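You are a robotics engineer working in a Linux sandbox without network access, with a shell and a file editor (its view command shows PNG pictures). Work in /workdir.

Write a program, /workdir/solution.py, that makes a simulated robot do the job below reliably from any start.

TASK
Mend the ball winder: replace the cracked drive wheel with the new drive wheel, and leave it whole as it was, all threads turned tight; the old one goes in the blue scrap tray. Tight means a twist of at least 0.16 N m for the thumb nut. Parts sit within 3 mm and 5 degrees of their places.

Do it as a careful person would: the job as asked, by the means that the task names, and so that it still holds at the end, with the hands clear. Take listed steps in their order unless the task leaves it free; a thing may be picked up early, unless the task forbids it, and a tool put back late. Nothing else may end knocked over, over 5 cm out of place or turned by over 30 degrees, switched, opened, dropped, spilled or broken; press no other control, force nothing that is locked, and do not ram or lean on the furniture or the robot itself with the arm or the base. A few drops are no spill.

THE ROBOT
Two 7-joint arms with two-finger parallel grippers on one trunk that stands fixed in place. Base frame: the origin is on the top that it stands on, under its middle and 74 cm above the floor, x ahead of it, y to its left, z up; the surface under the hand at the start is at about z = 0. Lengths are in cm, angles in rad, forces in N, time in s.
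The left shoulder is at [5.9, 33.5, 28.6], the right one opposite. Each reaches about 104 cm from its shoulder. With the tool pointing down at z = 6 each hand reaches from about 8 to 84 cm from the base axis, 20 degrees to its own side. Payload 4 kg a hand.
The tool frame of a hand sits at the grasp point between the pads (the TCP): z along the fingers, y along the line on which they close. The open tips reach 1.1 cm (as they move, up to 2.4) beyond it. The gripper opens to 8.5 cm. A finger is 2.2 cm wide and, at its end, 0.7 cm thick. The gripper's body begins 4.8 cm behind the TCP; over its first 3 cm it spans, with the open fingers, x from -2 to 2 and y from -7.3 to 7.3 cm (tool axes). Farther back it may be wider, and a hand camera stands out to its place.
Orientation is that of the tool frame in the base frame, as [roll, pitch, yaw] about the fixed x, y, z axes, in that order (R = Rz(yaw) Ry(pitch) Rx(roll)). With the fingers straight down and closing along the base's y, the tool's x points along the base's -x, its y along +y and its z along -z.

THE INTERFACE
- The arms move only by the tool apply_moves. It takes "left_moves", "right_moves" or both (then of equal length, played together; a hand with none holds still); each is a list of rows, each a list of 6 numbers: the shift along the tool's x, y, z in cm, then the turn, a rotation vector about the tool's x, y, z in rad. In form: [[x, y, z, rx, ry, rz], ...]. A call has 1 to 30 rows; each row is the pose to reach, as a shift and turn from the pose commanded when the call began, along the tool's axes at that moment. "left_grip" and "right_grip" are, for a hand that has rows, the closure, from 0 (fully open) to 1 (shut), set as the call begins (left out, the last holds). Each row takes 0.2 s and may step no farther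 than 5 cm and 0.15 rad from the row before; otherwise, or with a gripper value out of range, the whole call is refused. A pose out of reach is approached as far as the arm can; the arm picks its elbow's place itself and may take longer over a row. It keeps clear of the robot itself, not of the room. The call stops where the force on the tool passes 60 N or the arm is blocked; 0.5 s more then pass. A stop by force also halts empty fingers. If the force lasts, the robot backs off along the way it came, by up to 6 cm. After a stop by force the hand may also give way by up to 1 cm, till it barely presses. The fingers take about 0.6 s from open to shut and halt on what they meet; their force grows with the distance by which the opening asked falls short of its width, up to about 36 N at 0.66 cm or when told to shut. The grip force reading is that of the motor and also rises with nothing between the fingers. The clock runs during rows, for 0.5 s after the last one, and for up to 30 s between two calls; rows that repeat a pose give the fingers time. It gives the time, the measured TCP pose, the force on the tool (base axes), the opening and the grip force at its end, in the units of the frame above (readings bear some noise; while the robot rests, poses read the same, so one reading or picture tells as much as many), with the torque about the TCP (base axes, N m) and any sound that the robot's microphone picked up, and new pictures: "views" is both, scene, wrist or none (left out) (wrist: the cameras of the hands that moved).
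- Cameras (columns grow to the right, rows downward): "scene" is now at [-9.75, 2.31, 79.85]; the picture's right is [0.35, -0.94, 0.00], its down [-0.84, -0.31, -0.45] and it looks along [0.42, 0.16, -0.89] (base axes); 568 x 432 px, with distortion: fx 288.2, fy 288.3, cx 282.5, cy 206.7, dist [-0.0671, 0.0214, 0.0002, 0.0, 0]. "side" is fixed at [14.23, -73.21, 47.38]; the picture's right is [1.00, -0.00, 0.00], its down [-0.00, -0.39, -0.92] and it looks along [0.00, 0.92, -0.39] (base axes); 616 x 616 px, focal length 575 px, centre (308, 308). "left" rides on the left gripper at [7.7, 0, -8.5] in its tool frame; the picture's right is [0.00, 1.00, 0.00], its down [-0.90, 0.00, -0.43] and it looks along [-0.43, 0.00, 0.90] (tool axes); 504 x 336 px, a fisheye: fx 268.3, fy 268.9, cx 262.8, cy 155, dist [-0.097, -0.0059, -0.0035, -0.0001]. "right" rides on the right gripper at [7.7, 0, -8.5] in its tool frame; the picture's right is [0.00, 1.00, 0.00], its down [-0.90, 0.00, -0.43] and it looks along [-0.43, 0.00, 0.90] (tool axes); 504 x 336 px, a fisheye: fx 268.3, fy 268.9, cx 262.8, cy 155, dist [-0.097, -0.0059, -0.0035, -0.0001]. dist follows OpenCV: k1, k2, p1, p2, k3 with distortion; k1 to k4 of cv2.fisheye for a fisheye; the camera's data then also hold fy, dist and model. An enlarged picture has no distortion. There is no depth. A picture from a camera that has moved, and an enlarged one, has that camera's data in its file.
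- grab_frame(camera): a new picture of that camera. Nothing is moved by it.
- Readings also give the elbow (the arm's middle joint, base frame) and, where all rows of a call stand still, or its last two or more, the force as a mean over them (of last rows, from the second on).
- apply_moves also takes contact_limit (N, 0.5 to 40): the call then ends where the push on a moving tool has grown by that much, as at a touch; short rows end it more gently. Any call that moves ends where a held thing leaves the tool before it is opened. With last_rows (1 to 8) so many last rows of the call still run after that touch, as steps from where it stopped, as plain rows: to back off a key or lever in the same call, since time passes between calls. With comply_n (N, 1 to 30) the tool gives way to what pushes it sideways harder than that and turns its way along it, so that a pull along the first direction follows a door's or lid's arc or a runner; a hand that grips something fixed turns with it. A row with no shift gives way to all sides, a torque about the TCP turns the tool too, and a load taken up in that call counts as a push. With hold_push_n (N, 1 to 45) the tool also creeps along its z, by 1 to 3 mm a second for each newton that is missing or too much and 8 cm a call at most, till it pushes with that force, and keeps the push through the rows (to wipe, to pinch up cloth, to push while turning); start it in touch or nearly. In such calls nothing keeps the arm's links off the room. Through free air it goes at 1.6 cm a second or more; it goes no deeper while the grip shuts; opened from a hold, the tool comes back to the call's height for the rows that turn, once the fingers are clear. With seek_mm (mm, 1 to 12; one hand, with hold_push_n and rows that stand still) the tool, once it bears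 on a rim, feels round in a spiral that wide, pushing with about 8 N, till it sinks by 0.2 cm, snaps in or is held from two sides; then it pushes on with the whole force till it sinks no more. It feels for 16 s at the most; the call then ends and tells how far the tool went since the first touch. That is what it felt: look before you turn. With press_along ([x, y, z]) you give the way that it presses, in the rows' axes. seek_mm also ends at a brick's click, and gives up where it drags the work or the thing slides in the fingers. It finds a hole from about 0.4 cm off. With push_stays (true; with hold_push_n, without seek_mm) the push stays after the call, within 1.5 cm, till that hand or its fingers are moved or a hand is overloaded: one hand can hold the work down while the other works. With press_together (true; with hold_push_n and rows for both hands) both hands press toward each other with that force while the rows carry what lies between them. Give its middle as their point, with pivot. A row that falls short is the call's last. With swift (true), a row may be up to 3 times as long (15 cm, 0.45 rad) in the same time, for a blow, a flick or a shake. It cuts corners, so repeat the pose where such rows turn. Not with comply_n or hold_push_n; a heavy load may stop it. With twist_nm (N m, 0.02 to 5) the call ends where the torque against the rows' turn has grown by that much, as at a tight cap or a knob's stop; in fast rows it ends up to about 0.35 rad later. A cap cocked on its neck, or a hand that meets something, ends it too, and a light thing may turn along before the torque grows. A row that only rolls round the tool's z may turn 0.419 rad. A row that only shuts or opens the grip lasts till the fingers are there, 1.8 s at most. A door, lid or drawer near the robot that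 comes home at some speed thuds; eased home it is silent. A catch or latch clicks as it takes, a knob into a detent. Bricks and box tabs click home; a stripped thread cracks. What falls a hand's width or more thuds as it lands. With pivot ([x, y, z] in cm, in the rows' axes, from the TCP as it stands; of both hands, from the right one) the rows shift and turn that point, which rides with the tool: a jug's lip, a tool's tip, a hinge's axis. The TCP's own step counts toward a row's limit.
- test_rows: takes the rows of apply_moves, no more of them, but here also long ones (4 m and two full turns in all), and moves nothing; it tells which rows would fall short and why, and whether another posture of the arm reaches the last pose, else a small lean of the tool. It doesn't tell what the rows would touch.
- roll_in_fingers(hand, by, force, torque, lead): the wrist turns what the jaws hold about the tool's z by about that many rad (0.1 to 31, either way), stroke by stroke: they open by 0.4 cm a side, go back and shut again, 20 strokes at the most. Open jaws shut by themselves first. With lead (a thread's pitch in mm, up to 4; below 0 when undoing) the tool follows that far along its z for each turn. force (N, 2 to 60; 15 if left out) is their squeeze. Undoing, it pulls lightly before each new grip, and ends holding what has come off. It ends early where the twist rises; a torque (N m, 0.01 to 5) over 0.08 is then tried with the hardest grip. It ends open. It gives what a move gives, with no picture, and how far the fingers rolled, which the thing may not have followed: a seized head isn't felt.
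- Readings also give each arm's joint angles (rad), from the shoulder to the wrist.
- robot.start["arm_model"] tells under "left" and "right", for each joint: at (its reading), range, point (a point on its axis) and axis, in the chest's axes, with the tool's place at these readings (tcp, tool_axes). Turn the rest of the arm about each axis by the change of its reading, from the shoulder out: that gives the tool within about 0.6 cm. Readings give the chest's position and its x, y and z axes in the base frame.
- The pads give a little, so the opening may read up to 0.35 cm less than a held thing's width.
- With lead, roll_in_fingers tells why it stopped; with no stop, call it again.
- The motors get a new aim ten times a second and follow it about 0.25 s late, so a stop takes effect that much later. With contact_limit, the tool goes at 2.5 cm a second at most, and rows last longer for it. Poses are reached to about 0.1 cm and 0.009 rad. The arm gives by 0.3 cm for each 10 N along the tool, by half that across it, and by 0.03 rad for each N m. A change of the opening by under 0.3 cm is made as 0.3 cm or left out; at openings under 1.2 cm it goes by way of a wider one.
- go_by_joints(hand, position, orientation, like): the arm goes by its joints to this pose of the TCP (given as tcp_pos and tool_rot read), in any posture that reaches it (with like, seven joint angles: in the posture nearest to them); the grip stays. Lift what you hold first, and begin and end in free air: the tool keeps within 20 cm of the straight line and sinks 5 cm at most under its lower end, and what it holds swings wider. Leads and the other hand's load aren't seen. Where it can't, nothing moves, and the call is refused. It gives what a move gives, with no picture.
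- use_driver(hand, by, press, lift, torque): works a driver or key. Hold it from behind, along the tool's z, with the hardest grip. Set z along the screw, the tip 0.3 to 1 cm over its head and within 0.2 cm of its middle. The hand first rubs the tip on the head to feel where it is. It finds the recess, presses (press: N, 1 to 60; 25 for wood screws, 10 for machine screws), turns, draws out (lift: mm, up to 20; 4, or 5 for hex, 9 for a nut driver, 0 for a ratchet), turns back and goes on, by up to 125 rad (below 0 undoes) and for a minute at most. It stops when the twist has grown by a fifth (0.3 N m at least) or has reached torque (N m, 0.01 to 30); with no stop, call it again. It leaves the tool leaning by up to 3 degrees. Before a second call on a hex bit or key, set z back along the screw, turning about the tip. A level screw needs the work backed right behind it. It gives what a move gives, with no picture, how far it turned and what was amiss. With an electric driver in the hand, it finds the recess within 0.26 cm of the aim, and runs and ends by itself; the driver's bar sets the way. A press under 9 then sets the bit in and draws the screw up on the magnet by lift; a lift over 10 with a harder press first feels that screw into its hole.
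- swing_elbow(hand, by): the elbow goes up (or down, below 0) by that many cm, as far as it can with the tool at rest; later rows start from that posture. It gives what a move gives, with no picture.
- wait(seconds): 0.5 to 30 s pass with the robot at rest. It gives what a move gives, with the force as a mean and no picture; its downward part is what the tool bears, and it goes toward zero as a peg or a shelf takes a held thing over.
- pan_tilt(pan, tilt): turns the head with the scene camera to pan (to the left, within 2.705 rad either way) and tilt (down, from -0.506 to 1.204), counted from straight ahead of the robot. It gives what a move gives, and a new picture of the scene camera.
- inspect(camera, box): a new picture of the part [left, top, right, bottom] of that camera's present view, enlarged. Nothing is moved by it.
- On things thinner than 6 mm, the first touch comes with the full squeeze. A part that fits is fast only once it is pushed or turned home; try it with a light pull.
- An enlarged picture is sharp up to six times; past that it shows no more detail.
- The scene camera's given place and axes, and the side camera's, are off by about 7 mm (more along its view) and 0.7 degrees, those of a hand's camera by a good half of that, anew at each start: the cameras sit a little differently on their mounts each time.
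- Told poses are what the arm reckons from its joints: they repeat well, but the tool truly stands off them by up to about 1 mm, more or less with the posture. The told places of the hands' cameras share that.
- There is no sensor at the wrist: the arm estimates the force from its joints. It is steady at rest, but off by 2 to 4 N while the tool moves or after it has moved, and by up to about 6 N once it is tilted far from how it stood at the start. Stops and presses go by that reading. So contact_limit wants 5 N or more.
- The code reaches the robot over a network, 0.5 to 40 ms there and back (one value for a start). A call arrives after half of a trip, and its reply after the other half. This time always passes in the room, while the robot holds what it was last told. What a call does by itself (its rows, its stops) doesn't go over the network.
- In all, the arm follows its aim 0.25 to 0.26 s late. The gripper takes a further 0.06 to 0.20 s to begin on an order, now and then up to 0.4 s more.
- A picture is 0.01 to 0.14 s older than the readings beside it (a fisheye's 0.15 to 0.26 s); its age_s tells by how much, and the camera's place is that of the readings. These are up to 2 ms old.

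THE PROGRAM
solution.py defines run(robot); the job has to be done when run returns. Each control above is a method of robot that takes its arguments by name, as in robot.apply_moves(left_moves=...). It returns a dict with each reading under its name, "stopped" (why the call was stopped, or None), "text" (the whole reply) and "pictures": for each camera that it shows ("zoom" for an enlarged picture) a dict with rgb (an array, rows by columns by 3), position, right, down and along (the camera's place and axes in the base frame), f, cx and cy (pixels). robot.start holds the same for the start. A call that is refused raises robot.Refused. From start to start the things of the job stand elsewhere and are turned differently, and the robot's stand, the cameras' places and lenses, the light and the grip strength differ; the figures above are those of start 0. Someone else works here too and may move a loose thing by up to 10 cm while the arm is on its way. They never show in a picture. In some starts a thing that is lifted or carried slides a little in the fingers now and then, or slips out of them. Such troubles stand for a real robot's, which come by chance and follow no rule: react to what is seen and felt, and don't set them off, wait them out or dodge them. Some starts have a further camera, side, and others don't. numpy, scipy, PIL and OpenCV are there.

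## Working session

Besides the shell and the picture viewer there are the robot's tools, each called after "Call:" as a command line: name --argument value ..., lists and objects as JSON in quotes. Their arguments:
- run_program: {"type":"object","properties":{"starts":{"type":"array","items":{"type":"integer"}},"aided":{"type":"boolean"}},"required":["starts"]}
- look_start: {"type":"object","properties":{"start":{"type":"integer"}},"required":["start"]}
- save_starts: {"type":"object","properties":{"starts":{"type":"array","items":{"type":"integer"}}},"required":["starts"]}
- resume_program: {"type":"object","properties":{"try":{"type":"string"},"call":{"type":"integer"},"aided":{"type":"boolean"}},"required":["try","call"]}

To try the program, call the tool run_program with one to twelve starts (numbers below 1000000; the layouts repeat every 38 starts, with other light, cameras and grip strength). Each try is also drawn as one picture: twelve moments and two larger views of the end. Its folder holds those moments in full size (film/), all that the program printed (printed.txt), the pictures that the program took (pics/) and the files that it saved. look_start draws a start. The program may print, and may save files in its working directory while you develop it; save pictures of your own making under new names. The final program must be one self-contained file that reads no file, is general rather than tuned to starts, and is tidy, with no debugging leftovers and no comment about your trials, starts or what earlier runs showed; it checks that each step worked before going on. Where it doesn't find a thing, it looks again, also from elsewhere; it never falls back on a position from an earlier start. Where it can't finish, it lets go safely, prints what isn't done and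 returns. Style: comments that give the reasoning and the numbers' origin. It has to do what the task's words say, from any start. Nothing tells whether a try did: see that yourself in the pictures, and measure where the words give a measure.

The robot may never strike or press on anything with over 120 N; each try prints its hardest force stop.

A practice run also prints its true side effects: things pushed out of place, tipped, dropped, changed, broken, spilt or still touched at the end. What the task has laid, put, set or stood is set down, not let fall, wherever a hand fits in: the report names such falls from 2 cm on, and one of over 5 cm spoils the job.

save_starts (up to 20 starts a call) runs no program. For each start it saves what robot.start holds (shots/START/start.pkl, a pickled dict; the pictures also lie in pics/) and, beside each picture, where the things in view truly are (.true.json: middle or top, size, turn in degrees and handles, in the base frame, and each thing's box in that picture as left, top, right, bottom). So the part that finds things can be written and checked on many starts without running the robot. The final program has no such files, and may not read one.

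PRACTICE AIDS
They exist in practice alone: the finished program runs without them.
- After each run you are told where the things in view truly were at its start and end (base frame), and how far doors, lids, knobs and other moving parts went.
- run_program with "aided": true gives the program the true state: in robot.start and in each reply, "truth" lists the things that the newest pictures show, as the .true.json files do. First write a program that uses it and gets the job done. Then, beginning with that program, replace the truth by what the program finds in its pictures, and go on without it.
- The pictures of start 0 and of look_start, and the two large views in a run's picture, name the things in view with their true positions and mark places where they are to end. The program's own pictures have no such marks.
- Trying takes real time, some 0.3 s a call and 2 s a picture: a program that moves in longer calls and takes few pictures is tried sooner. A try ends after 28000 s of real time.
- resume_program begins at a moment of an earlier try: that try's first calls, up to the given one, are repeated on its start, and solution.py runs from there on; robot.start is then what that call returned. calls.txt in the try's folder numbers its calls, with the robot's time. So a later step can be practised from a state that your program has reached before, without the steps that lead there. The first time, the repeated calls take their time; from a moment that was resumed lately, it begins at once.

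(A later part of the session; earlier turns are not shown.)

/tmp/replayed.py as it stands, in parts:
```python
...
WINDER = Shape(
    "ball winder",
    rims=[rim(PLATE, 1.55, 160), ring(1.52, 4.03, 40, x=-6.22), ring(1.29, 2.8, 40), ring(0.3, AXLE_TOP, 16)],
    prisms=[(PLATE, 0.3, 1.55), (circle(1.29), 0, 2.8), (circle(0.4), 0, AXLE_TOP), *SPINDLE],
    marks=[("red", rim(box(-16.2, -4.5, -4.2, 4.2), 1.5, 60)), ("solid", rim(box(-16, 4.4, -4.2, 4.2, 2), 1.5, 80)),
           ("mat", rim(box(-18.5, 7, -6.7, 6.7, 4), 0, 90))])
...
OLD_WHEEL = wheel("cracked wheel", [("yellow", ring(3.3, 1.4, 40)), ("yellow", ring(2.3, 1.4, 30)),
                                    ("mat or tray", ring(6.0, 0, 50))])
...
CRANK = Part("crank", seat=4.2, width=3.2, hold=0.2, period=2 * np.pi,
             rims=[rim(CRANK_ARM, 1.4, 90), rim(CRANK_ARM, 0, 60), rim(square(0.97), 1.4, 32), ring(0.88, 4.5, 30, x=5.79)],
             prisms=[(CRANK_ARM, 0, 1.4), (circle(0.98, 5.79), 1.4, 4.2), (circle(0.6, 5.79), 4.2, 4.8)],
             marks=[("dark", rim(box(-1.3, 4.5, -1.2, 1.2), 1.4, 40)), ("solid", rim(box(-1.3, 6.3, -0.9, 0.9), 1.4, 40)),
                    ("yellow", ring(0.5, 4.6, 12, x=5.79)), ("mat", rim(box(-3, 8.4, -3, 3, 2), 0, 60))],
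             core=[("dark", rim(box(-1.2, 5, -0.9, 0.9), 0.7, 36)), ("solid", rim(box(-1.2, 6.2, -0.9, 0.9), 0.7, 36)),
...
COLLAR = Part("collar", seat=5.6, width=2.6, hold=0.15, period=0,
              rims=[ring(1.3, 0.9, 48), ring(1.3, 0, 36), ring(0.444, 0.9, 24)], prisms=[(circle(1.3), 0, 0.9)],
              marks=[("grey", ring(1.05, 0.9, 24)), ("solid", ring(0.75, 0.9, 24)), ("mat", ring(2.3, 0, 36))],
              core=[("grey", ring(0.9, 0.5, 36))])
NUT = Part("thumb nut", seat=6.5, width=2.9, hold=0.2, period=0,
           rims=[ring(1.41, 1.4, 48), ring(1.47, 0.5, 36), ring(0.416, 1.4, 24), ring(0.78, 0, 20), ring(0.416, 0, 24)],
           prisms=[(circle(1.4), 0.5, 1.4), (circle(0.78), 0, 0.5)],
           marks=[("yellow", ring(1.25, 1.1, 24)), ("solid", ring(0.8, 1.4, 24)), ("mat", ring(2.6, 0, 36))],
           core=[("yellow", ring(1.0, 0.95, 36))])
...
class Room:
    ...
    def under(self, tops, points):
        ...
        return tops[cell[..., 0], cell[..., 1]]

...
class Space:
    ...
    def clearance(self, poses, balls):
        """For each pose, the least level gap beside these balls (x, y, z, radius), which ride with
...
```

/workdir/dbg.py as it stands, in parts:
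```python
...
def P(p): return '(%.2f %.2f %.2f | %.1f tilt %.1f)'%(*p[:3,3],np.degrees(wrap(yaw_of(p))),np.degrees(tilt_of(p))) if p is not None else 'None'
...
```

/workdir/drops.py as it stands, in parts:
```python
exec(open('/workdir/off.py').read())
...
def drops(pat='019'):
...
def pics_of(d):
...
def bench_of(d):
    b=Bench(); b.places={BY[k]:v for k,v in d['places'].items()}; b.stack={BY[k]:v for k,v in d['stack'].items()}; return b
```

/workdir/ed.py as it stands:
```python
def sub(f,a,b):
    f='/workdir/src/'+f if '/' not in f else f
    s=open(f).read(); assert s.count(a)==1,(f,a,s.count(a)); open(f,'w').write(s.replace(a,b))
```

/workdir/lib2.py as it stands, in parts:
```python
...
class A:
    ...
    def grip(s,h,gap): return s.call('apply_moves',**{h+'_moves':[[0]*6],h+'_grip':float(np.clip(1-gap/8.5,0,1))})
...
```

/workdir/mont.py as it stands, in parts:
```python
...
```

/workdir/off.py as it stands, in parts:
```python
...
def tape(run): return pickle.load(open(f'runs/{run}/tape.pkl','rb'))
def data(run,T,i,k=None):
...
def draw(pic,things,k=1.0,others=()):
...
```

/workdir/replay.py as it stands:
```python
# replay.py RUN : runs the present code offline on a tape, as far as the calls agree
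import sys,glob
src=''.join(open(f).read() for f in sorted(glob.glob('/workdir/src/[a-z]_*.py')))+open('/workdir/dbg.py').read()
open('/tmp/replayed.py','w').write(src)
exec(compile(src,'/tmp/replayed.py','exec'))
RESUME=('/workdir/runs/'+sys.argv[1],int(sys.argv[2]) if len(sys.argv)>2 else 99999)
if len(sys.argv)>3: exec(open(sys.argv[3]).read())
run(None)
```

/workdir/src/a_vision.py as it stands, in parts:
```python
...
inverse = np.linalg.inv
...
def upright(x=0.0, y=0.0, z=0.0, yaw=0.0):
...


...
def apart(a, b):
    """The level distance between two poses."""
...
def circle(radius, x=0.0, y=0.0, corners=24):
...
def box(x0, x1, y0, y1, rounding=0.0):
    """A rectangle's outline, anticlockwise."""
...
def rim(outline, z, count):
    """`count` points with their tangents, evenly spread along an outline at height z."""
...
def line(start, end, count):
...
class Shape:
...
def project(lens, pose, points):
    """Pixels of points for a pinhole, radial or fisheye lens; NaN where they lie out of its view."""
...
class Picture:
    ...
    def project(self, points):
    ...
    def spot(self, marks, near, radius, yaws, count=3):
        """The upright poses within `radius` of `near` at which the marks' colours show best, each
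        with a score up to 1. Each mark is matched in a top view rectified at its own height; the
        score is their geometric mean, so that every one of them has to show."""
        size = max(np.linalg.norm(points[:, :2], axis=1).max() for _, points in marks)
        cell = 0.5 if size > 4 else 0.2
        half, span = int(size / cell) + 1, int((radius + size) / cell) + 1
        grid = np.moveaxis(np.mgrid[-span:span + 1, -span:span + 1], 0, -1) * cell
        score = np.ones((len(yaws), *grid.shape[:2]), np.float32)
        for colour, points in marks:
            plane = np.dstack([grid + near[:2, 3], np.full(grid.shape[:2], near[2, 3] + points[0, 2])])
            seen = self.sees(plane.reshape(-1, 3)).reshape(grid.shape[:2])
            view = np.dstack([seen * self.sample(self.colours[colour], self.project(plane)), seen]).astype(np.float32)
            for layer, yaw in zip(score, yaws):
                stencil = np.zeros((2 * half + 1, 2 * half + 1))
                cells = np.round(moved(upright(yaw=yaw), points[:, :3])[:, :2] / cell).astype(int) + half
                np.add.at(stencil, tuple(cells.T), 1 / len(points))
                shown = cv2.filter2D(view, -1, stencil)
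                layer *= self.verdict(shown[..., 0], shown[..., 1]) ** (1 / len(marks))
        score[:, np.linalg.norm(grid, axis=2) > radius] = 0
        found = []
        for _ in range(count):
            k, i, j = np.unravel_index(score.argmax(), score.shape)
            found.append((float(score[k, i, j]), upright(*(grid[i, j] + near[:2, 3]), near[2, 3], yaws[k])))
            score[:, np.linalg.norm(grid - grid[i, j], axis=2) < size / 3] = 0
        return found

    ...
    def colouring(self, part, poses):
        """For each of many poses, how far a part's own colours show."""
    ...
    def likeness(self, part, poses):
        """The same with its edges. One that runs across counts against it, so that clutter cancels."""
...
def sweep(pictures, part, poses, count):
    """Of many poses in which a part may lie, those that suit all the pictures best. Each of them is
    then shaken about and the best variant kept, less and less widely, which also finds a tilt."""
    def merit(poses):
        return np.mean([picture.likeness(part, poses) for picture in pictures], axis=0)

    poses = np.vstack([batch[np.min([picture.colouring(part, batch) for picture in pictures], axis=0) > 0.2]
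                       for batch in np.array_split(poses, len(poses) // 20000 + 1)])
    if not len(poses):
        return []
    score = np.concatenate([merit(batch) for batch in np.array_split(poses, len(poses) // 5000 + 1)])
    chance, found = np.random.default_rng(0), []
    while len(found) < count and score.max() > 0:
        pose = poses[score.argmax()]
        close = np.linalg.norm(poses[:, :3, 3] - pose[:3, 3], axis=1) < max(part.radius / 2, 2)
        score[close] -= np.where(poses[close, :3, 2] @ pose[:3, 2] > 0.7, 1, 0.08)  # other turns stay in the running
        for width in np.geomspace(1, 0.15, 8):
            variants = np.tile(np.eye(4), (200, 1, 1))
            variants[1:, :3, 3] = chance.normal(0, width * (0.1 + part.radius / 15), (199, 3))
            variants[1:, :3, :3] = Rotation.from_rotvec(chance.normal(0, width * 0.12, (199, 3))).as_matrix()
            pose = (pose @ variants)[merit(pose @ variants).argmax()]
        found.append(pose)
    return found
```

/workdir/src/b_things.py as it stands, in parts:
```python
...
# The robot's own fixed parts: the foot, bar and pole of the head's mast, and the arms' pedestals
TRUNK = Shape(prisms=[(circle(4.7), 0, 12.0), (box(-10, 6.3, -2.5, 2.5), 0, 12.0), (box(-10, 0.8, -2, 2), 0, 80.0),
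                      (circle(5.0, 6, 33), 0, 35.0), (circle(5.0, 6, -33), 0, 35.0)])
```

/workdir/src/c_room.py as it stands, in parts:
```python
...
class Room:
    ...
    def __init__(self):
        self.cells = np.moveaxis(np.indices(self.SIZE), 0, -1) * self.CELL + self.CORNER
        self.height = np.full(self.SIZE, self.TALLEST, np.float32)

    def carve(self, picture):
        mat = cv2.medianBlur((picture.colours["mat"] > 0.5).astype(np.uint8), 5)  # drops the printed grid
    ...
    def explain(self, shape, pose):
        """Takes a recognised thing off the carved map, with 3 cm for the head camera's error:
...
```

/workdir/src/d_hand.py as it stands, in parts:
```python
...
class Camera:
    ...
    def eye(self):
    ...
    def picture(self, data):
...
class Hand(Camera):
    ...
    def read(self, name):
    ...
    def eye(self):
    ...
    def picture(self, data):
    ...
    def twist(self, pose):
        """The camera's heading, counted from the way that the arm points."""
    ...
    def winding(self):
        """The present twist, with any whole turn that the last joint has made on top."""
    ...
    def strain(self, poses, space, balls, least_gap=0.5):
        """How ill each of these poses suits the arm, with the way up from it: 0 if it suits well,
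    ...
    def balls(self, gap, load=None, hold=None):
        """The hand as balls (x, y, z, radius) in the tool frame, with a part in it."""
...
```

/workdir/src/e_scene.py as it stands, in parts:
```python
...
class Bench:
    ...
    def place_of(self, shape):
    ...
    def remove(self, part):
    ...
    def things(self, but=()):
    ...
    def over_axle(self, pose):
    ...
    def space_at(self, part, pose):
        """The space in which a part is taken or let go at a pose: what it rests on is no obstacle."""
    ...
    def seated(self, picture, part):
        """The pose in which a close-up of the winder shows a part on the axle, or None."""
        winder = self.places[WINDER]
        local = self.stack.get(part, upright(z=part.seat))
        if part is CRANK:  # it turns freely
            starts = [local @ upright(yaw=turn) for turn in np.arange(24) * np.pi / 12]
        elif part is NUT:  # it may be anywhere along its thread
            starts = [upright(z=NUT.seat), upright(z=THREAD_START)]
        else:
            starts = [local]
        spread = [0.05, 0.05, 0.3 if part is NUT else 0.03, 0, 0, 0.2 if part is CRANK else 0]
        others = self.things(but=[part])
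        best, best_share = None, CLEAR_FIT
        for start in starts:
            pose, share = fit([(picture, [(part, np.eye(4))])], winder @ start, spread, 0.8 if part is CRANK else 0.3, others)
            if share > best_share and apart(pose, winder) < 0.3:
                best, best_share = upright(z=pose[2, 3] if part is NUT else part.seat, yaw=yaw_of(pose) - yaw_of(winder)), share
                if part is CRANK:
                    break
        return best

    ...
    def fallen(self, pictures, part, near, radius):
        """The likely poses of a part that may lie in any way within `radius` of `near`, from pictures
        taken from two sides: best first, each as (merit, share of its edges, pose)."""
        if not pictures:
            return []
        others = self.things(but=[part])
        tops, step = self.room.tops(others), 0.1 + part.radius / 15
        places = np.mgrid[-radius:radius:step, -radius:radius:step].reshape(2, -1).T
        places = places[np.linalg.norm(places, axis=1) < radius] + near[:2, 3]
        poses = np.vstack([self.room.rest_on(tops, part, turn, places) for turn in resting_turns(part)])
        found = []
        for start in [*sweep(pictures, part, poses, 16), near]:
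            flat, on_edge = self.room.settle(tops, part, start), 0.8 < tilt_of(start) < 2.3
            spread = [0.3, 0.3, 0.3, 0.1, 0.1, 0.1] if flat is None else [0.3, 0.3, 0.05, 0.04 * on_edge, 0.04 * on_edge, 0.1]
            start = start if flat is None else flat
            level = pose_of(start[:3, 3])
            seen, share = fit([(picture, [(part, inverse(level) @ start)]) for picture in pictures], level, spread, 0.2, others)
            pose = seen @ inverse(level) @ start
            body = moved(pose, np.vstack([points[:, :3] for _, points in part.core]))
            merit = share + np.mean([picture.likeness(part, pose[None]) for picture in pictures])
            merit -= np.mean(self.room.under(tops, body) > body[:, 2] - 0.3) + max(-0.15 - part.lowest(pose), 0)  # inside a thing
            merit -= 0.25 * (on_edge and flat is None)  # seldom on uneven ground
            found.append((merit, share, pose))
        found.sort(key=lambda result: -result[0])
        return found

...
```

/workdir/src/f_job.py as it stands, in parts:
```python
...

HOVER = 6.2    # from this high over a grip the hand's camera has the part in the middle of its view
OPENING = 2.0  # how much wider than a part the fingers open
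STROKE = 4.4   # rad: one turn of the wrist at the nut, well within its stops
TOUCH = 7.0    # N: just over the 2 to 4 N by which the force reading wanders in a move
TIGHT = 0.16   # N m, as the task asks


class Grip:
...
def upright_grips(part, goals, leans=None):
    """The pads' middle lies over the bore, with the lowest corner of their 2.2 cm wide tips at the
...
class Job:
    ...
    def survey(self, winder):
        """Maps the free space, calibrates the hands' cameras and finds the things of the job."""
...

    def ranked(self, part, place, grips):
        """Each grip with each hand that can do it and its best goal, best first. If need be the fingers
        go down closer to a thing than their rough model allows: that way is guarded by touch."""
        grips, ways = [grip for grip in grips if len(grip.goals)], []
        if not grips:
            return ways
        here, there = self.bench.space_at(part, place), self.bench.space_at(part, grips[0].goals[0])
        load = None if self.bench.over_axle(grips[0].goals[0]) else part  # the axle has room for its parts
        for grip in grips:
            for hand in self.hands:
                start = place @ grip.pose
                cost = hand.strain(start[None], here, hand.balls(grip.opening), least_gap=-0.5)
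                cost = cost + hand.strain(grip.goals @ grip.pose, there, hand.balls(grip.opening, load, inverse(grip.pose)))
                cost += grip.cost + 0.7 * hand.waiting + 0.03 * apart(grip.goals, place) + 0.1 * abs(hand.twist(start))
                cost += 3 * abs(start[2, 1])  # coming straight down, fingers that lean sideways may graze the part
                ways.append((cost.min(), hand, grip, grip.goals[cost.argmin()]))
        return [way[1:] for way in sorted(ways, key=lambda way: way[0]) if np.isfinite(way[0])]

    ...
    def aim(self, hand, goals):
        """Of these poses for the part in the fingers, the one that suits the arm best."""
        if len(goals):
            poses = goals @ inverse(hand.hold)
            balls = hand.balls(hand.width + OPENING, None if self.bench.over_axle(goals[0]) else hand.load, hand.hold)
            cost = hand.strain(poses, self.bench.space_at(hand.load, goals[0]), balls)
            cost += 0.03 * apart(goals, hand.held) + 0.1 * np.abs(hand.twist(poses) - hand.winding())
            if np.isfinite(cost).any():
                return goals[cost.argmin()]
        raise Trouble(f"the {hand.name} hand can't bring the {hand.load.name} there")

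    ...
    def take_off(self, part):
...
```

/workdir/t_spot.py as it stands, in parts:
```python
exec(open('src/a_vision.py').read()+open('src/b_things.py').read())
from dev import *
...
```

View /workdir/v/a.png

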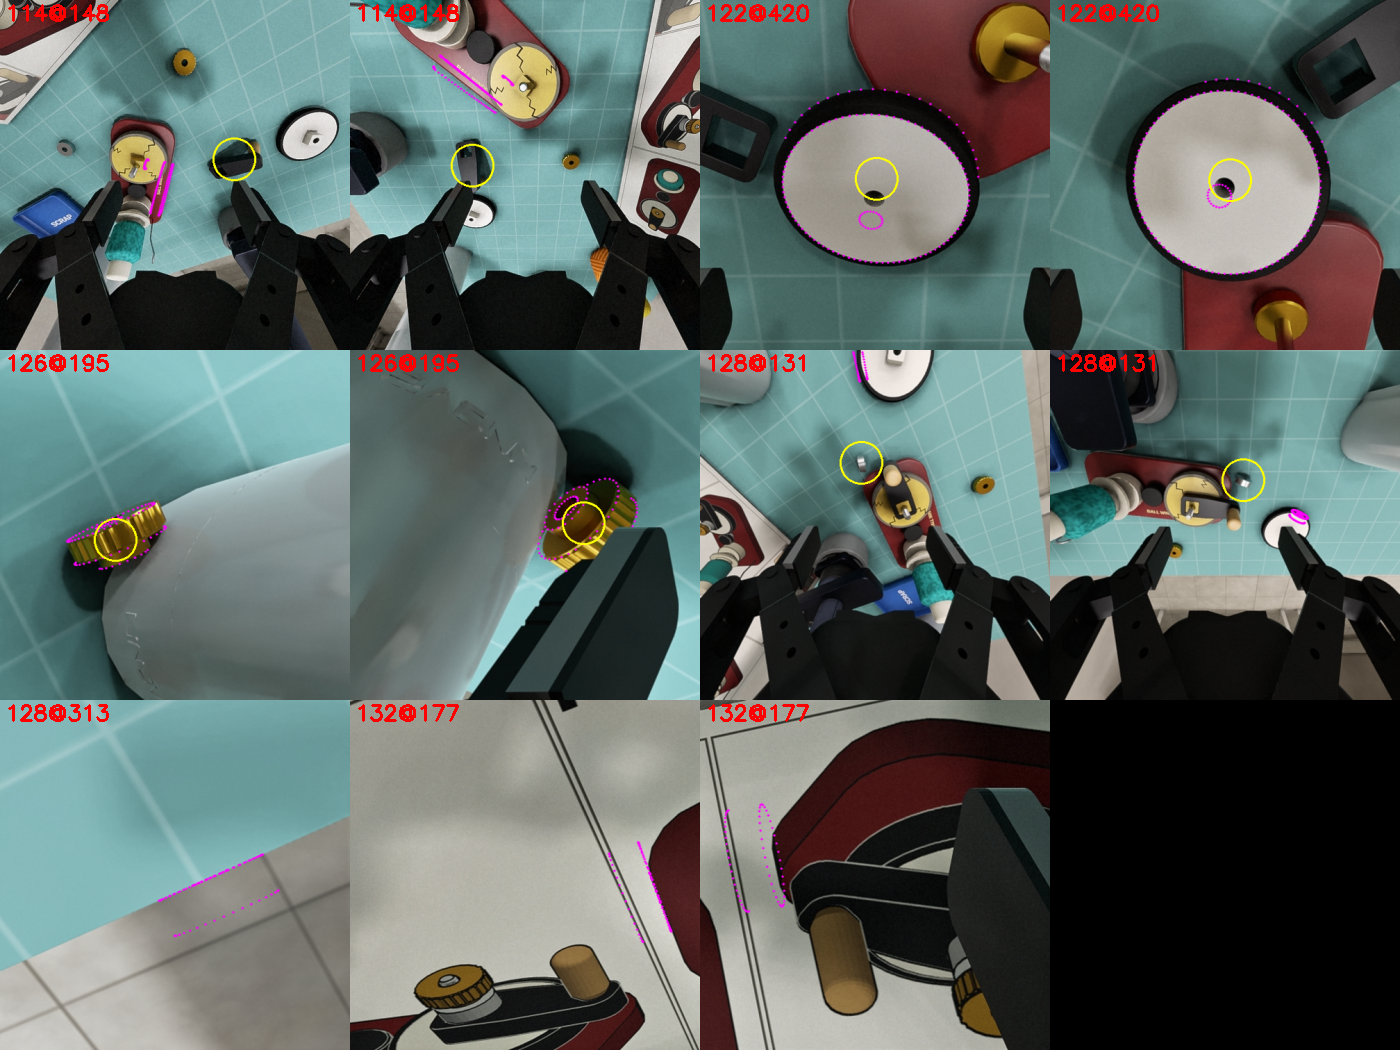

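```bash
cd /workdir && grep "choose\|=====" runs/022_start133/log.txt | cut -c1-150 | head -20; cat > /tmp/xm.py <<'E'
def MAIN(robot):
    j=Job(robot); b=j.bench
    try: j.survey(WINDER); j.take_off(NUT)
    except EndOfLog: pass
    for part in (NUT,COLLAR,CRANK,OLD_WHEEL):
        place=b.place_of(part); here=b.space_at(part,place); out=[]
        for g in upright_grips(part,place[None]):
            for h in j.hands:
                s=(place@g.pose)[None]; c=h.strain(s,here,h.balls(g.opening),-5)[0]
                if np.isfinite(c): 
                    B=h.balls(g.opening); k=np.argmin([here.clearance(s,x[None])[0] for x in B])
                    out.append((round(float(c+g.cost),1),h.name,round(float(g.cost)/8,2),round(float(here.clearance(s,B)[0]),2),round(float(h.twist(s[0])),1),B[k].round(1).tolist()))
        print(part.name,*sorted(out)[:4],sep='\n   '); b.remove(part)
E
python3 replay.py 022_start133 31 /tmp/xm.py | grep -v "^\["
```

```text
[0] ===== survey ball winder
[25] ===== take_off thumb nut
[26] choose thumb nut left lean 0.00 0.00 to (17.00 -13.50 0.00 | 45.0 tilt 0.0)
[31] choose thumb nut left lean 0.00 0.00 to (17.00 -13.50 0.00 | 0.0 tilt 0.0)
[105] ===== take_off collar
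[106] choose collar left lean 0.00 0.00 to (27.50 -8.50 0.00 | 0.0 tilt 0.0)
[132] ===== take_off crank
[133] choose crank left lean 0.00 0.00 to (28.00 -19.50 0.00 | 0.0 tilt 0.0)
[168] ===== scrap cracked wheel
[172] choose cracked wheel right lean 0.00 0.00 to (25.26 28.64 0.40 | 60.1 tilt 0.0)
[199] ===== put_on new wheel
[204] choose new wheel left lean 0.00 0.00 to (14.72 -0.56 2.80 | 30.4 tilt 0.0)
[225] choose new wheel left lean 0.22 0.22 to (14.72 -0.56 2.80 | -149.6 tilt 0.0)
[230] choose new wheel left lean 0.33 0.33 to (14.72 -0.56 2.80 | -149.6 tilt 0.0)
[235] choose new wheel left lean 0.33 0.33 to (14.72 -0.56 2.80 | -149.6 tilt 0.0)
[262] ===== put_on crank
[262] choose crank NONE
[262] choose crank NONE
[263] choose crank left lean 0.00 0.00 to (13.66 -13.71 0.00 | 167.9 tilt 0.0)
[292] choose crank NONE
thumb nut
   (0.8, 'left', 0.0, 1.25, -0.8, [0.0, 0.0, -20.0, 7.0])
   (0.8, 'right', 0.0, 1.25, -0.5, [0.0, 0.0, -20.0, 7.0])
   (0.8, 'right', 0.0, 1.25, -0.2, [0.0, 0.0, -20.0, 7.0])
   (0.9, 'left', 0.0, 1.15, 1.9, [-5.2, 0.0, -8.0, 2.6])
collar
   (0.8, 'left', 0.0, 1.25, -0.8, [0.0, 0.0, -20.0, 7.0])
   (0.8, 'right', 0.0, 1.25, -0.5, [0.0, 0.0, -20.0, 7.0])
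   (0.8, 'right', 0.0, 1.25, -0.2, [0.0, 0.0, -20.0, 7.0])
   (0.9, 'left', 0.0, 1.15, 1.9, [-5.2, 0.0, -8.0, 2.6])
crank
   (7.1, 'left', 0.11, -0.15, -1.4, [-5.2, 0.0, -8.0, 2.6])
   (7.9, 'right', 0.11, -0.15, 2.4, [-5.2, 0.0, -8.0, 2.6])
   (8.9, 'left', 0.0, -0.55, -1.3, [7.7, 0.0, -9.3, 2.4])
   (9.7, 'right', 0.0, -0.55, 2.4, [7.7, 0.0, -9.3, 2.4])
cracked wheel
   (1.3, 'left', 0.0, 0.75, 0.3, [0.0, -2.3, 1.1, 1.2])
   (1.3, 'right', 0.0, 0.75, 0.8, [0.0, 2.3, 1.1, 1.2])
   (1.8, 'left', 0.11, 1.05, 0.3, [0.0, -2.3, 1.1, 1.2])
   (2.0, 'right', 0.0, 0.75, -2.3, [0.0, -2.3, 1.1, 1.2])
calls 32 sim 32.7 real 7
```

```bash
cd /workdir && cat > /tmp/xm.py <<'E'
def MAIN(robot):
    j=Job(robot); j.survey(WINDER); b=j.bench
    H=b.room.height
    print('x\\y',*['%3d'%y for y in np.arange(10,-10.1,-1)])
    for x in np.arange(12,-4,-1): print('%3d'%x,*['%3d'%b.room.under(H,np.array([x,y])) for y in np.arange(10,-10.1,-1)])
    print(robot.start['head pan, tilt'])
    b.remove(NUT); b.remove(COLLAR); sp=b.space_at(CRANK,b.place_of(CRANK)); print(P(b.place_of(CRANK)))
    print([ (z,round(float(b.room.under(sp.distance[int(z*2)],np.array([8.3,-4.6]))),1)) for z in (11.5,12,12.5,13,14)])
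E
python3 replay.py 022_start133 31 /tmp/xm.py | grep -v "^\["; python3 - <<'E'
exec(open('/workdir/off.py').read())
T=tape('022_start133'); ims=[]
for i in (0,):
    for k in T[0][2]['pictures']:
        if k in('scene','side'): ims.append(cv2.resize(data('',T,0,k)['rgb'][:,:,::-1],(660,500)))
for i in range(133,140):
    if T[i][0]=='inspect': ims.append(cv2.resize(data('',T,i)['rgb'][:,:,::-1],(500,500))); print(i)
cv2.imwrite('v/a.png',np.hstack(ims))
E
```

```text
x\y  10   9   8   7   6   5   4   3   2   1   0  -1  -2  -3  -4  -5  -6  -7  -8  -9 -10
 12   0   0   0   0   0   0   0   0   0   0   0   0   0   0   0   0   0   0   0   0   0
 11   0   0   0   0   0   0   0   0   0   0   0   0   0   0   0   0   0   0   0   0   0
 10   0   0   0   0   0   0   0   0   0   0   0   0   0   0   0   0   0   0   0   0   0
  9   0   0   0   0   0   0   0   0   0   0   0   0   0   0   0   0   0   0   0   0   0
  8   0   0   0   0   0   0   0   0   0   0   0   0   0   0   0   0   0   0   0   0   0
  7   0   0   0   0   0   0   0   0   0   0   0   0   0   0   0   0   0   0   0   0   0
  6   0   0   0   0   0   0   0   0   0   0   0   0   0   0   0   0   0   0   0   0   0
  5   0   0   0   0   0   0   0   0   0  27  27  27  27  16   2   0   0   0   0   0   0
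  4   0   0   0   0   0   0   0   0   4  22  27  27  27  16   6   2   0   0   0   0   0
  3   0   0   0   0   0   0   0   4  10  26  27  27  27  16  10   6   0   0   0   0   0
  2   0   0   0   0   0   0   0  10  14  27  27  27  27  20  14  10   4   0   0   0   0
  1   0   0   0   0   0   0   0  14  20  27  27  27  27  22  18  14   4   0   0   0   0
  0   0   0   0   0   0   0   0  18  24  27  27  27  27  26  22  16   6   0   0   0   0
 -1   0   0   0   0   0   0   0  20  27  27  27  27  27  27  26  18   0   0   0   0   0
 -2   0   0   0   0   0   0   0  20  27  27  27  27  27  27  27  16   0   0   0   0   0
 -3   0   0   0   0   0   0   0   0  27  27  27  27  27  27  27   0   0   0   0   0   0
(15.29 -1.64 4.20 | -149.1 tilt 0.0)
calls 25 sim 21.1 real 6
137
```

View /workdir/v/a.png

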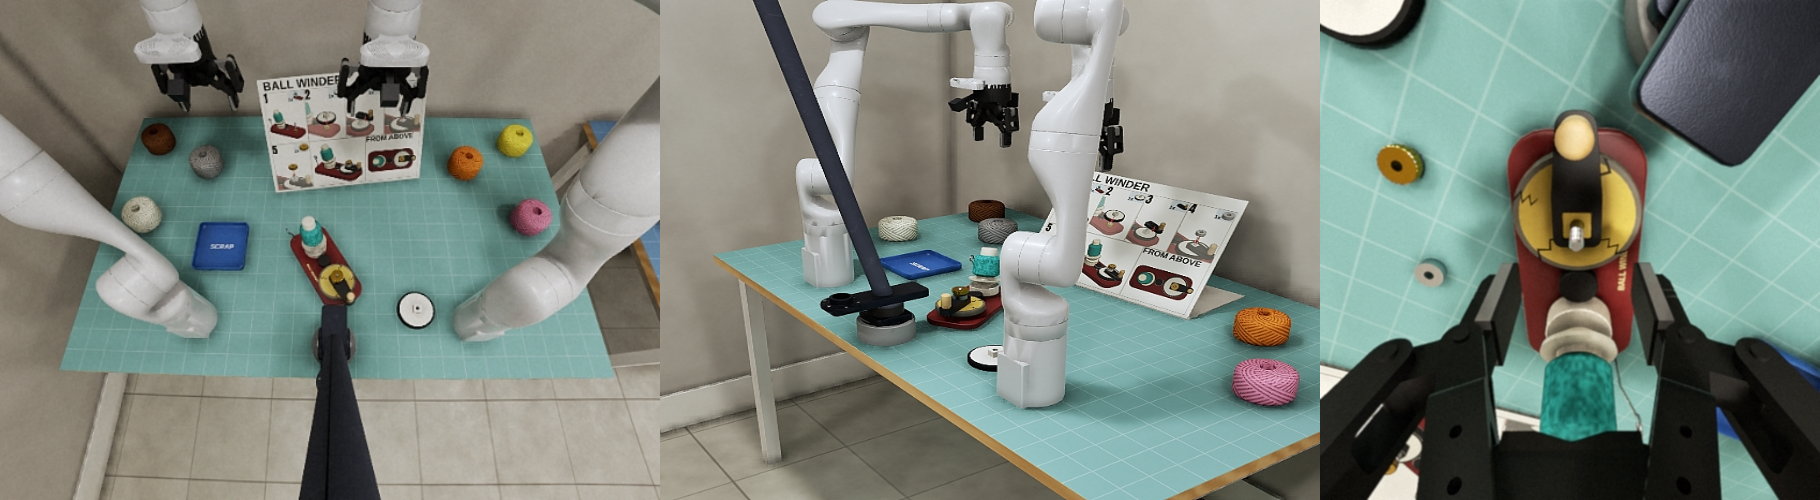

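```bash
cd /workdir && python3 - <<'E'
exec(open('/workdir/drops.py').read())
def wire(shape):
    R=[]
    for o,f,t in shape.prisms:
        R+=[rim(o,max(f,0),80),rim(o,min(t,30),80)]
        if len(o)==4: R+=[line((*c,f),(*c,min(t,30)),40) for c in o]
    return Shape(rims=R)
M=wire(Shape(prisms=[(circle(4.7),0,5),(box(-10,6.3,-2.5,2.5),9,12),(box(-5,0.8,-2,2),12,30)]))
ims=[]
for run in ('022_start133','022_start115','022_start120','022_start130'):
    T=tape(run)
    if 'side' not in T[0][2]['pictures']: continue
    pic=Picture(data('',T,0,'side')); u=pic.project(np.array([0,0,12.])).astype(int)
    im=draw(pic,[(M,np.eye(4))],2.0); im=cv2.copyMakeBorder(im,300,300,300,300,0); ims.append(im[2*u[1]+100:2*u[1]+500,2*u[0]+100:2*u[0]+500])
D={d['id']:d for d in drops('022')}; D.update({d['id']:d for d in drops('021')})
for k,i in (('128.0',1),('128.0',0),('77.4',1),('77.2',0),('95.0',0),('95.0',1)):
    ims.append(cv2.resize(draw(pics_of(D[k])[i],[(M,np.eye(4))]),(400,400),interpolation=cv2.INTER_AREA))
ims=ims[:8]
while len(ims)%4: ims.append(ims[0]*0)
cv2.imwrite('v/a.png',np.vstack([np.hstack(ims[i:i+4]) for i in range(0,len(ims),4)]))
E
```

```text
(no output)
```

View /workdir/v/a.png

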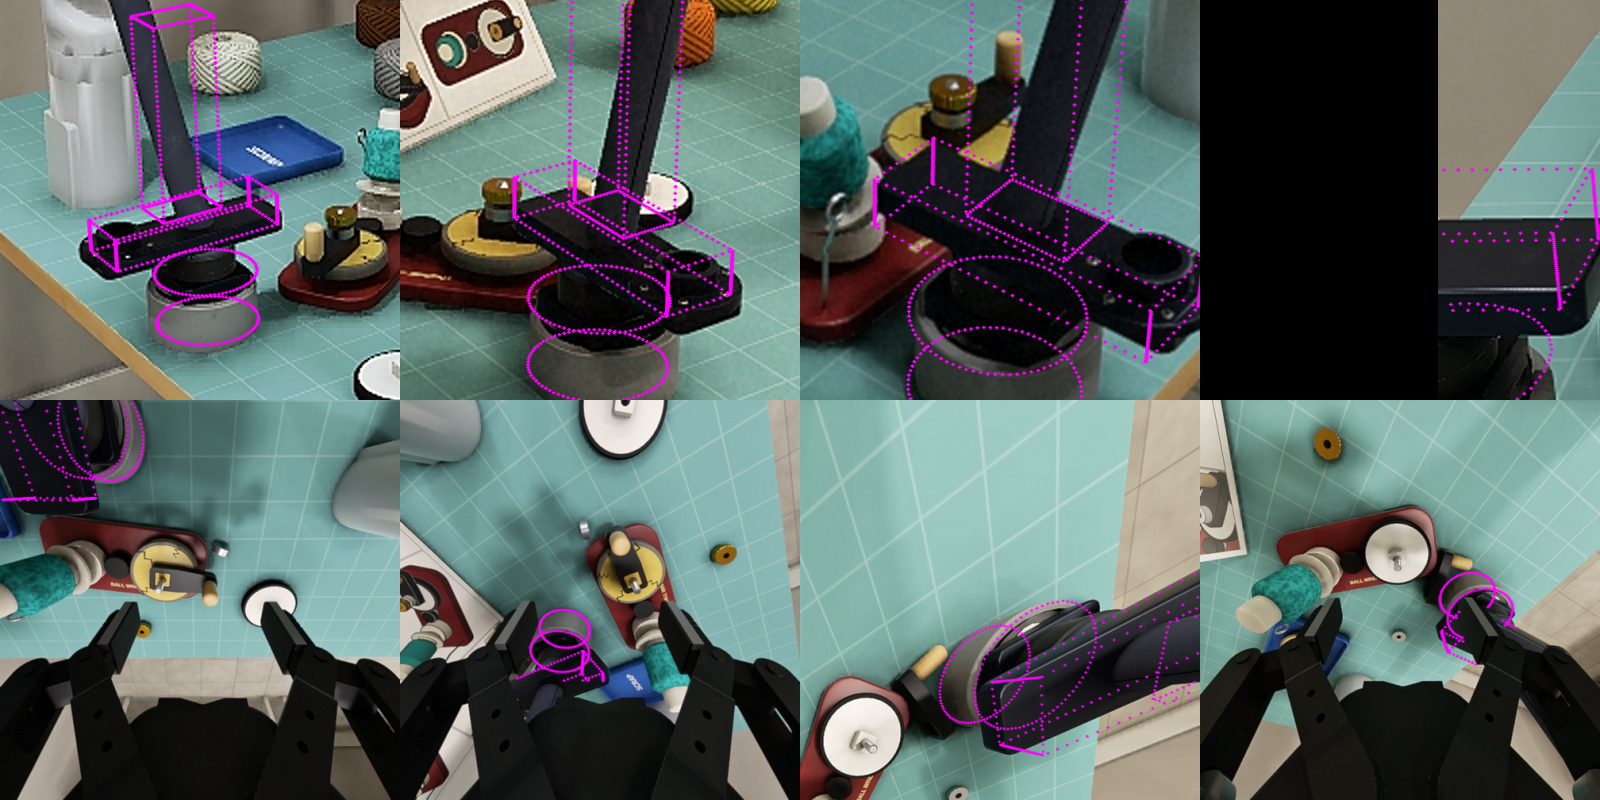

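```bash
cd /workdir && python3 - <<'E'
from ed import sub
sub('b_things.py','''TRUNK = Shape(prisms=[(circle(4.7), 0, 12.0), (box(-10, 6.3, -2.5, 2.5), 0, 12.0), (box(-10, 0.8, -2, 2), 0, 80.0),''',
'''TRUNK = Shape(prisms=[(circle(4.7), 0, 9.0), (box(-11, 7, -2.7, 2.7), 0, 11.5), (box(-10, 0.8, -2, 2), 0, 80.0),''')
sub('c_room.py','''        self.height = np.full(self.SIZE, self.TALLEST, np.float32)
''','''        self.height = np.full(self.SIZE, self.TALLEST, np.float32)
        self.explain(TRUNK, np.eye(4))
''')
sub('f_job.py','''        load = None if self.bench.over_axle(grips[0].goals[0]) else part  # the axle has room for its parts
''','')
sub('f_job.py','''                cost = hand.strain(start[None], here, hand.balls(grip.opening), least_gap=-0.5)
                cost = cost + hand.strain(grip.goals @ grip.pose, there, hand.balls(grip.opening, load, inverse(grip.pose)))
''','''                cost = self.leaving(hand, part, inverse(grip.pose), grip.opening, grip.goals, there)
                cost += hand.strain(start[None], here, hand.balls(grip.opening), BY_TOUCH)
''')
sub('f_job.py','''    def ranked(self, part, place, grips):
        """Each grip with each hand that can do it and its best goal, best first. If need be the fingers
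        go down closer to a thing than their rough model allows: that way is guarded by touch."""
''','''    def leaving(self, hand, part, hold, opening, goals, space):
        """How ill it suits a hand to leave a part at each of these goals. The axle has room for its parts."""
        if self.bench.over_axle(goals[0]):
            return hand.strain(goals @ inverse(hold), space, hand.balls(opening), BY_TOUCH)
        return hand.strain(goals @ inverse(hold), space, hand.balls(opening, part, hold))

    def ranked(self, part, place, grips):
        """Each grip with each hand that can do it and its best goal, best first."""
''')
sub('f_job.py','''            poses = goals @ inverse(hand.hold)
            balls = hand.balls(hand.width + OPENING, None if self.bench.over_axle(goals[0]) else hand.load, hand.hold)
            cost = hand.strain(poses, self.bench.space_at(hand.load, goals[0]), balls)
            cost += 0.03 * apart(goals, hand.held) + 0.1 * np.abs(hand.twist(poses) - hand.winding())
''','''            space = self.bench.space_at(hand.load, goals[0])
            cost = self.leaving(hand, hand.load, hand.hold, hand.width + OPENING, goals, space)
            cost += 0.03 * apart(goals, hand.held) + 0.1 * np.abs(hand.twist(goals @ inverse(hand.hold)) - hand.winding())
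''')
sub('f_job.py','''HOVER = 6.2    # from this high over a grip the hand's camera has the part in the middle of its view
OPENING = 2.0  # how much wider than a part the fingers open
STROKE = 4.4   # rad: one turn of the wrist at the nut, well within its stops
TOUCH = 7.0    # N: just over the 2 to 4 N by which the force reading wanders in a move
TIGHT = 0.16   # N m, as the task asks
''','''HOVER = 6.2      # from this high over a grip the hand's camera has the part in the middle of its view
OPENING = 2.0    # how much wider than a part the fingers open
BY_TOUCH = -0.5  # the least gap on a way down that is guarded by touch: the balls overstate the hand by that
STROKE = 4.4     # rad: one turn of the wrist at the nut, well within its stops
TOUCH = 7.0      # N: just over the 2 to 4 N by which the force reading wanders in a move
TIGHT = 0.16     # N m, as the task asks
''')
sub('e_scene.py','''        places = places[np.linalg.norm(places, axis=1) < radius] + near[:2, 3]
''','''        places = places[np.linalg.norm(places, axis=1) < radius] + near[:2, 3]
        places = places[self.room.under(self.room.height, places) < 6]  # not in the wool, the leaflet or off the mat
        if not pictures or not len(places):
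            return []
''')
sub('e_scene.py','''        if not pictures:
            return []
        others = self.things(but=[part])
''','''        others = self.things(but=[part])
''')
d=open('drops.py').read().replace("b=Bench(); b.places","b=Bench(); b.room.height[:]=0; b.places"); open('drops.py','w').write(d)
E
cat > /tmp/t4.py <<'E'
exec(open('/workdir/t_fall.py').read().split("if __name__")[0])
D={d['id']:d for d in drops('022')}
d=D['128.0']; pics=pics_of(d); b=bench_of(d); print(d['truth'])
for m,s,p in b.fallen(pics,COLLAR,upright(13.3,14.2),2)[:3]: print(round(m,2),round(s,2),P(p),[(pic.likeness(COLLAR,p[None]).round(2),pic.colouring(COLLAR,p[None]).round(2)) for pic in pics])
print([(round(m,2),round(s,2),P(p)) for m,s,p in b.fallen(pics,COLLAR,d['near'],16)[:8]])
ims=[]
for pic in pics:
    u=pic.project(np.array(d['truth']['centre'],float)).astype(int); c=lambda im:cv2.resize(im[u[1]-40:u[1]+40,u[0]-40:u[0]+40],(320,320))
    ims+=[c(pic.data['rgb'][:,:,::-1]),c(cv2.cvtColor((pic.colours['grey']*255).astype(np.uint8),cv2.COLOR_GRAY2BGR))]
cv2.imwrite('v/a.png',np.hstack(ims))
E
python3 /tmp/t4.py
```

```text
{'name': 'collar', 'centre': [13.3, 14.2, 1.2], 'size': [2.6, 2.6, 0.9], 'yaw': -111.0, 'tilt': 90, 'foot_top_z': [-0.5, 2.9]}
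1.5 0.56 (12.9 14.4 1.3 | 69 tilt 92) [(array([1.08]), array([0.85], dtype=float32)), (array([0.8]), array([0.92], dtype=float32))]
1.49 0.55 (12.9 14.4 1.3 | 70 tilt 92) [(array([1.09]), array([0.84], dtype=float32)), (array([0.79]), array([0.95], dtype=float32))]
1.37 0.41 (13.8 14.1 1.3 | -110 tilt 88) [(array([1.02]), array([0.89], dtype=float32)), (array([0.9]), array([0.85], dtype=float32))]
[(np.float64(1.42), 0.23, '(19.5 23.5 2.7 | -107 tilt 90)'), (np.float64(1.33), 0.37, '(4.1 0.3 1.3 | 87 tilt 90)'), (np.float64(1.3), 0.29, '(24.1 19.4 2.6 | 33 tilt 80)'), (np.float64(1.2), 0.3, '(24.8 19.9 2.0 | 38 tilt 86)'), (np.float64(1.2), 0.41, '(15.7 10.0 7.3 | -101 tilt 88)'), (np.float64(1.19), 0.13, '(18.3 23.1 2.7 | 87 tilt 89)'), (np.float64(1.07), 0.29, '(21.3 18.1 2.3 | 163 tilt 83)'), (np.float64(1.02), 0.17, '(24.7 18.2 1.5 | -162 tilt 89)')]
```

View /workdir/v/a.png

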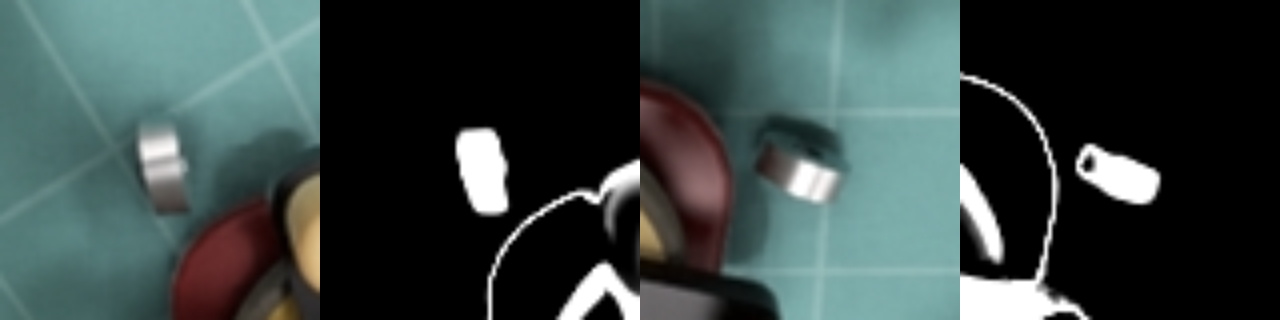

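```bash
cd /workdir && python3 - <<'E'
from ed import sub
sub('e_scene.py','''        if not pictures or not len(places):''','''        if len(pictures) < 2 or not len(places):''')
sub('e_scene.py','''        found = []
        for start in [*sweep(pictures, part, poses, 16), near]:
''','''        on_mat = self.room.under(tops, poses[:, :3, 3]) < 1  # swept apart, or patches of other things crowd it out
        found = []
        for start in [*sweep(pictures, part, poses[on_mat], 12), *sweep(pictures, part, poses[~on_mat], 12), near]:
''')
sub('a_vision.py','''    poses = np.vstack([batch[np.min([picture.colouring(part, batch) for picture in pictures], axis=0) > 0.2]
                       for batch in np.array_split(poses, len(poses) // 20000 + 1)])
    if not len(poses):
        return []
    score = np.concatenate([merit(batch) for batch in np.array_split(poses, len(poses) // 5000 + 1)])
    chance, found = np.random.default_rng(0), []
''','''    def rated(poses, rating):
        return np.concatenate([[], *(rating(poses[i:i + 5000]) for i in range(0, len(poses), 5000))])

    poses = poses[rated(poses, lambda some: np.min([picture.colouring(part, some) for picture in pictures], axis=0)) > 0.2]
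    score, chance, found = rated(poses, merit), np.random.default_rng(0), []
''')
sub('a_vision.py','''    while len(found) < count and score.max() > 0:''','''    while len(found) < count and (score > 0).any():''')
E
python3 t_fall.py 022 > /tmp/f022.txt; wc -l /tmp/f022.txt; awk '$5 !~ /\*/ || ($3=="c" && $5+0<1.7)' /tmp/f022.txt | grep -v "^114\|^122.*t167"; ./build.sh dbg
```

```text
0 /tmp/f022.txtmultiprocessing.pool.RemoteTraceback: 
"""
Traceback (most recent call last):
  File "/workdir/t_fall.py", line 16, in one
    return d['id'],part.name[:5],'W' if d['radius']>10 else 'c','t%d'%d['truth']['tilt'],' '.join('%.2f/%.2f%s'%(m,s,'*'*int(right(d,p))) for m,s,p in R[:3]),'%.0fs'%(time.time()-t0),'\n'.join(OUT) if DEBUG else ''
                                                                                                                                                                                                         ^^^^^
NameError: name 'DEBUG' is not defined
"""

The above exception was the direct cause of the following exception:

Traceback (most recent call last):
  File "/workdir/t_fall.py", line 21, in <module>
    with Pool(2) as p: R=p.map(one,D,1)
                         ~~~~~^^^^^^^^^
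NameError: name 'DEBUG' is not defined
```

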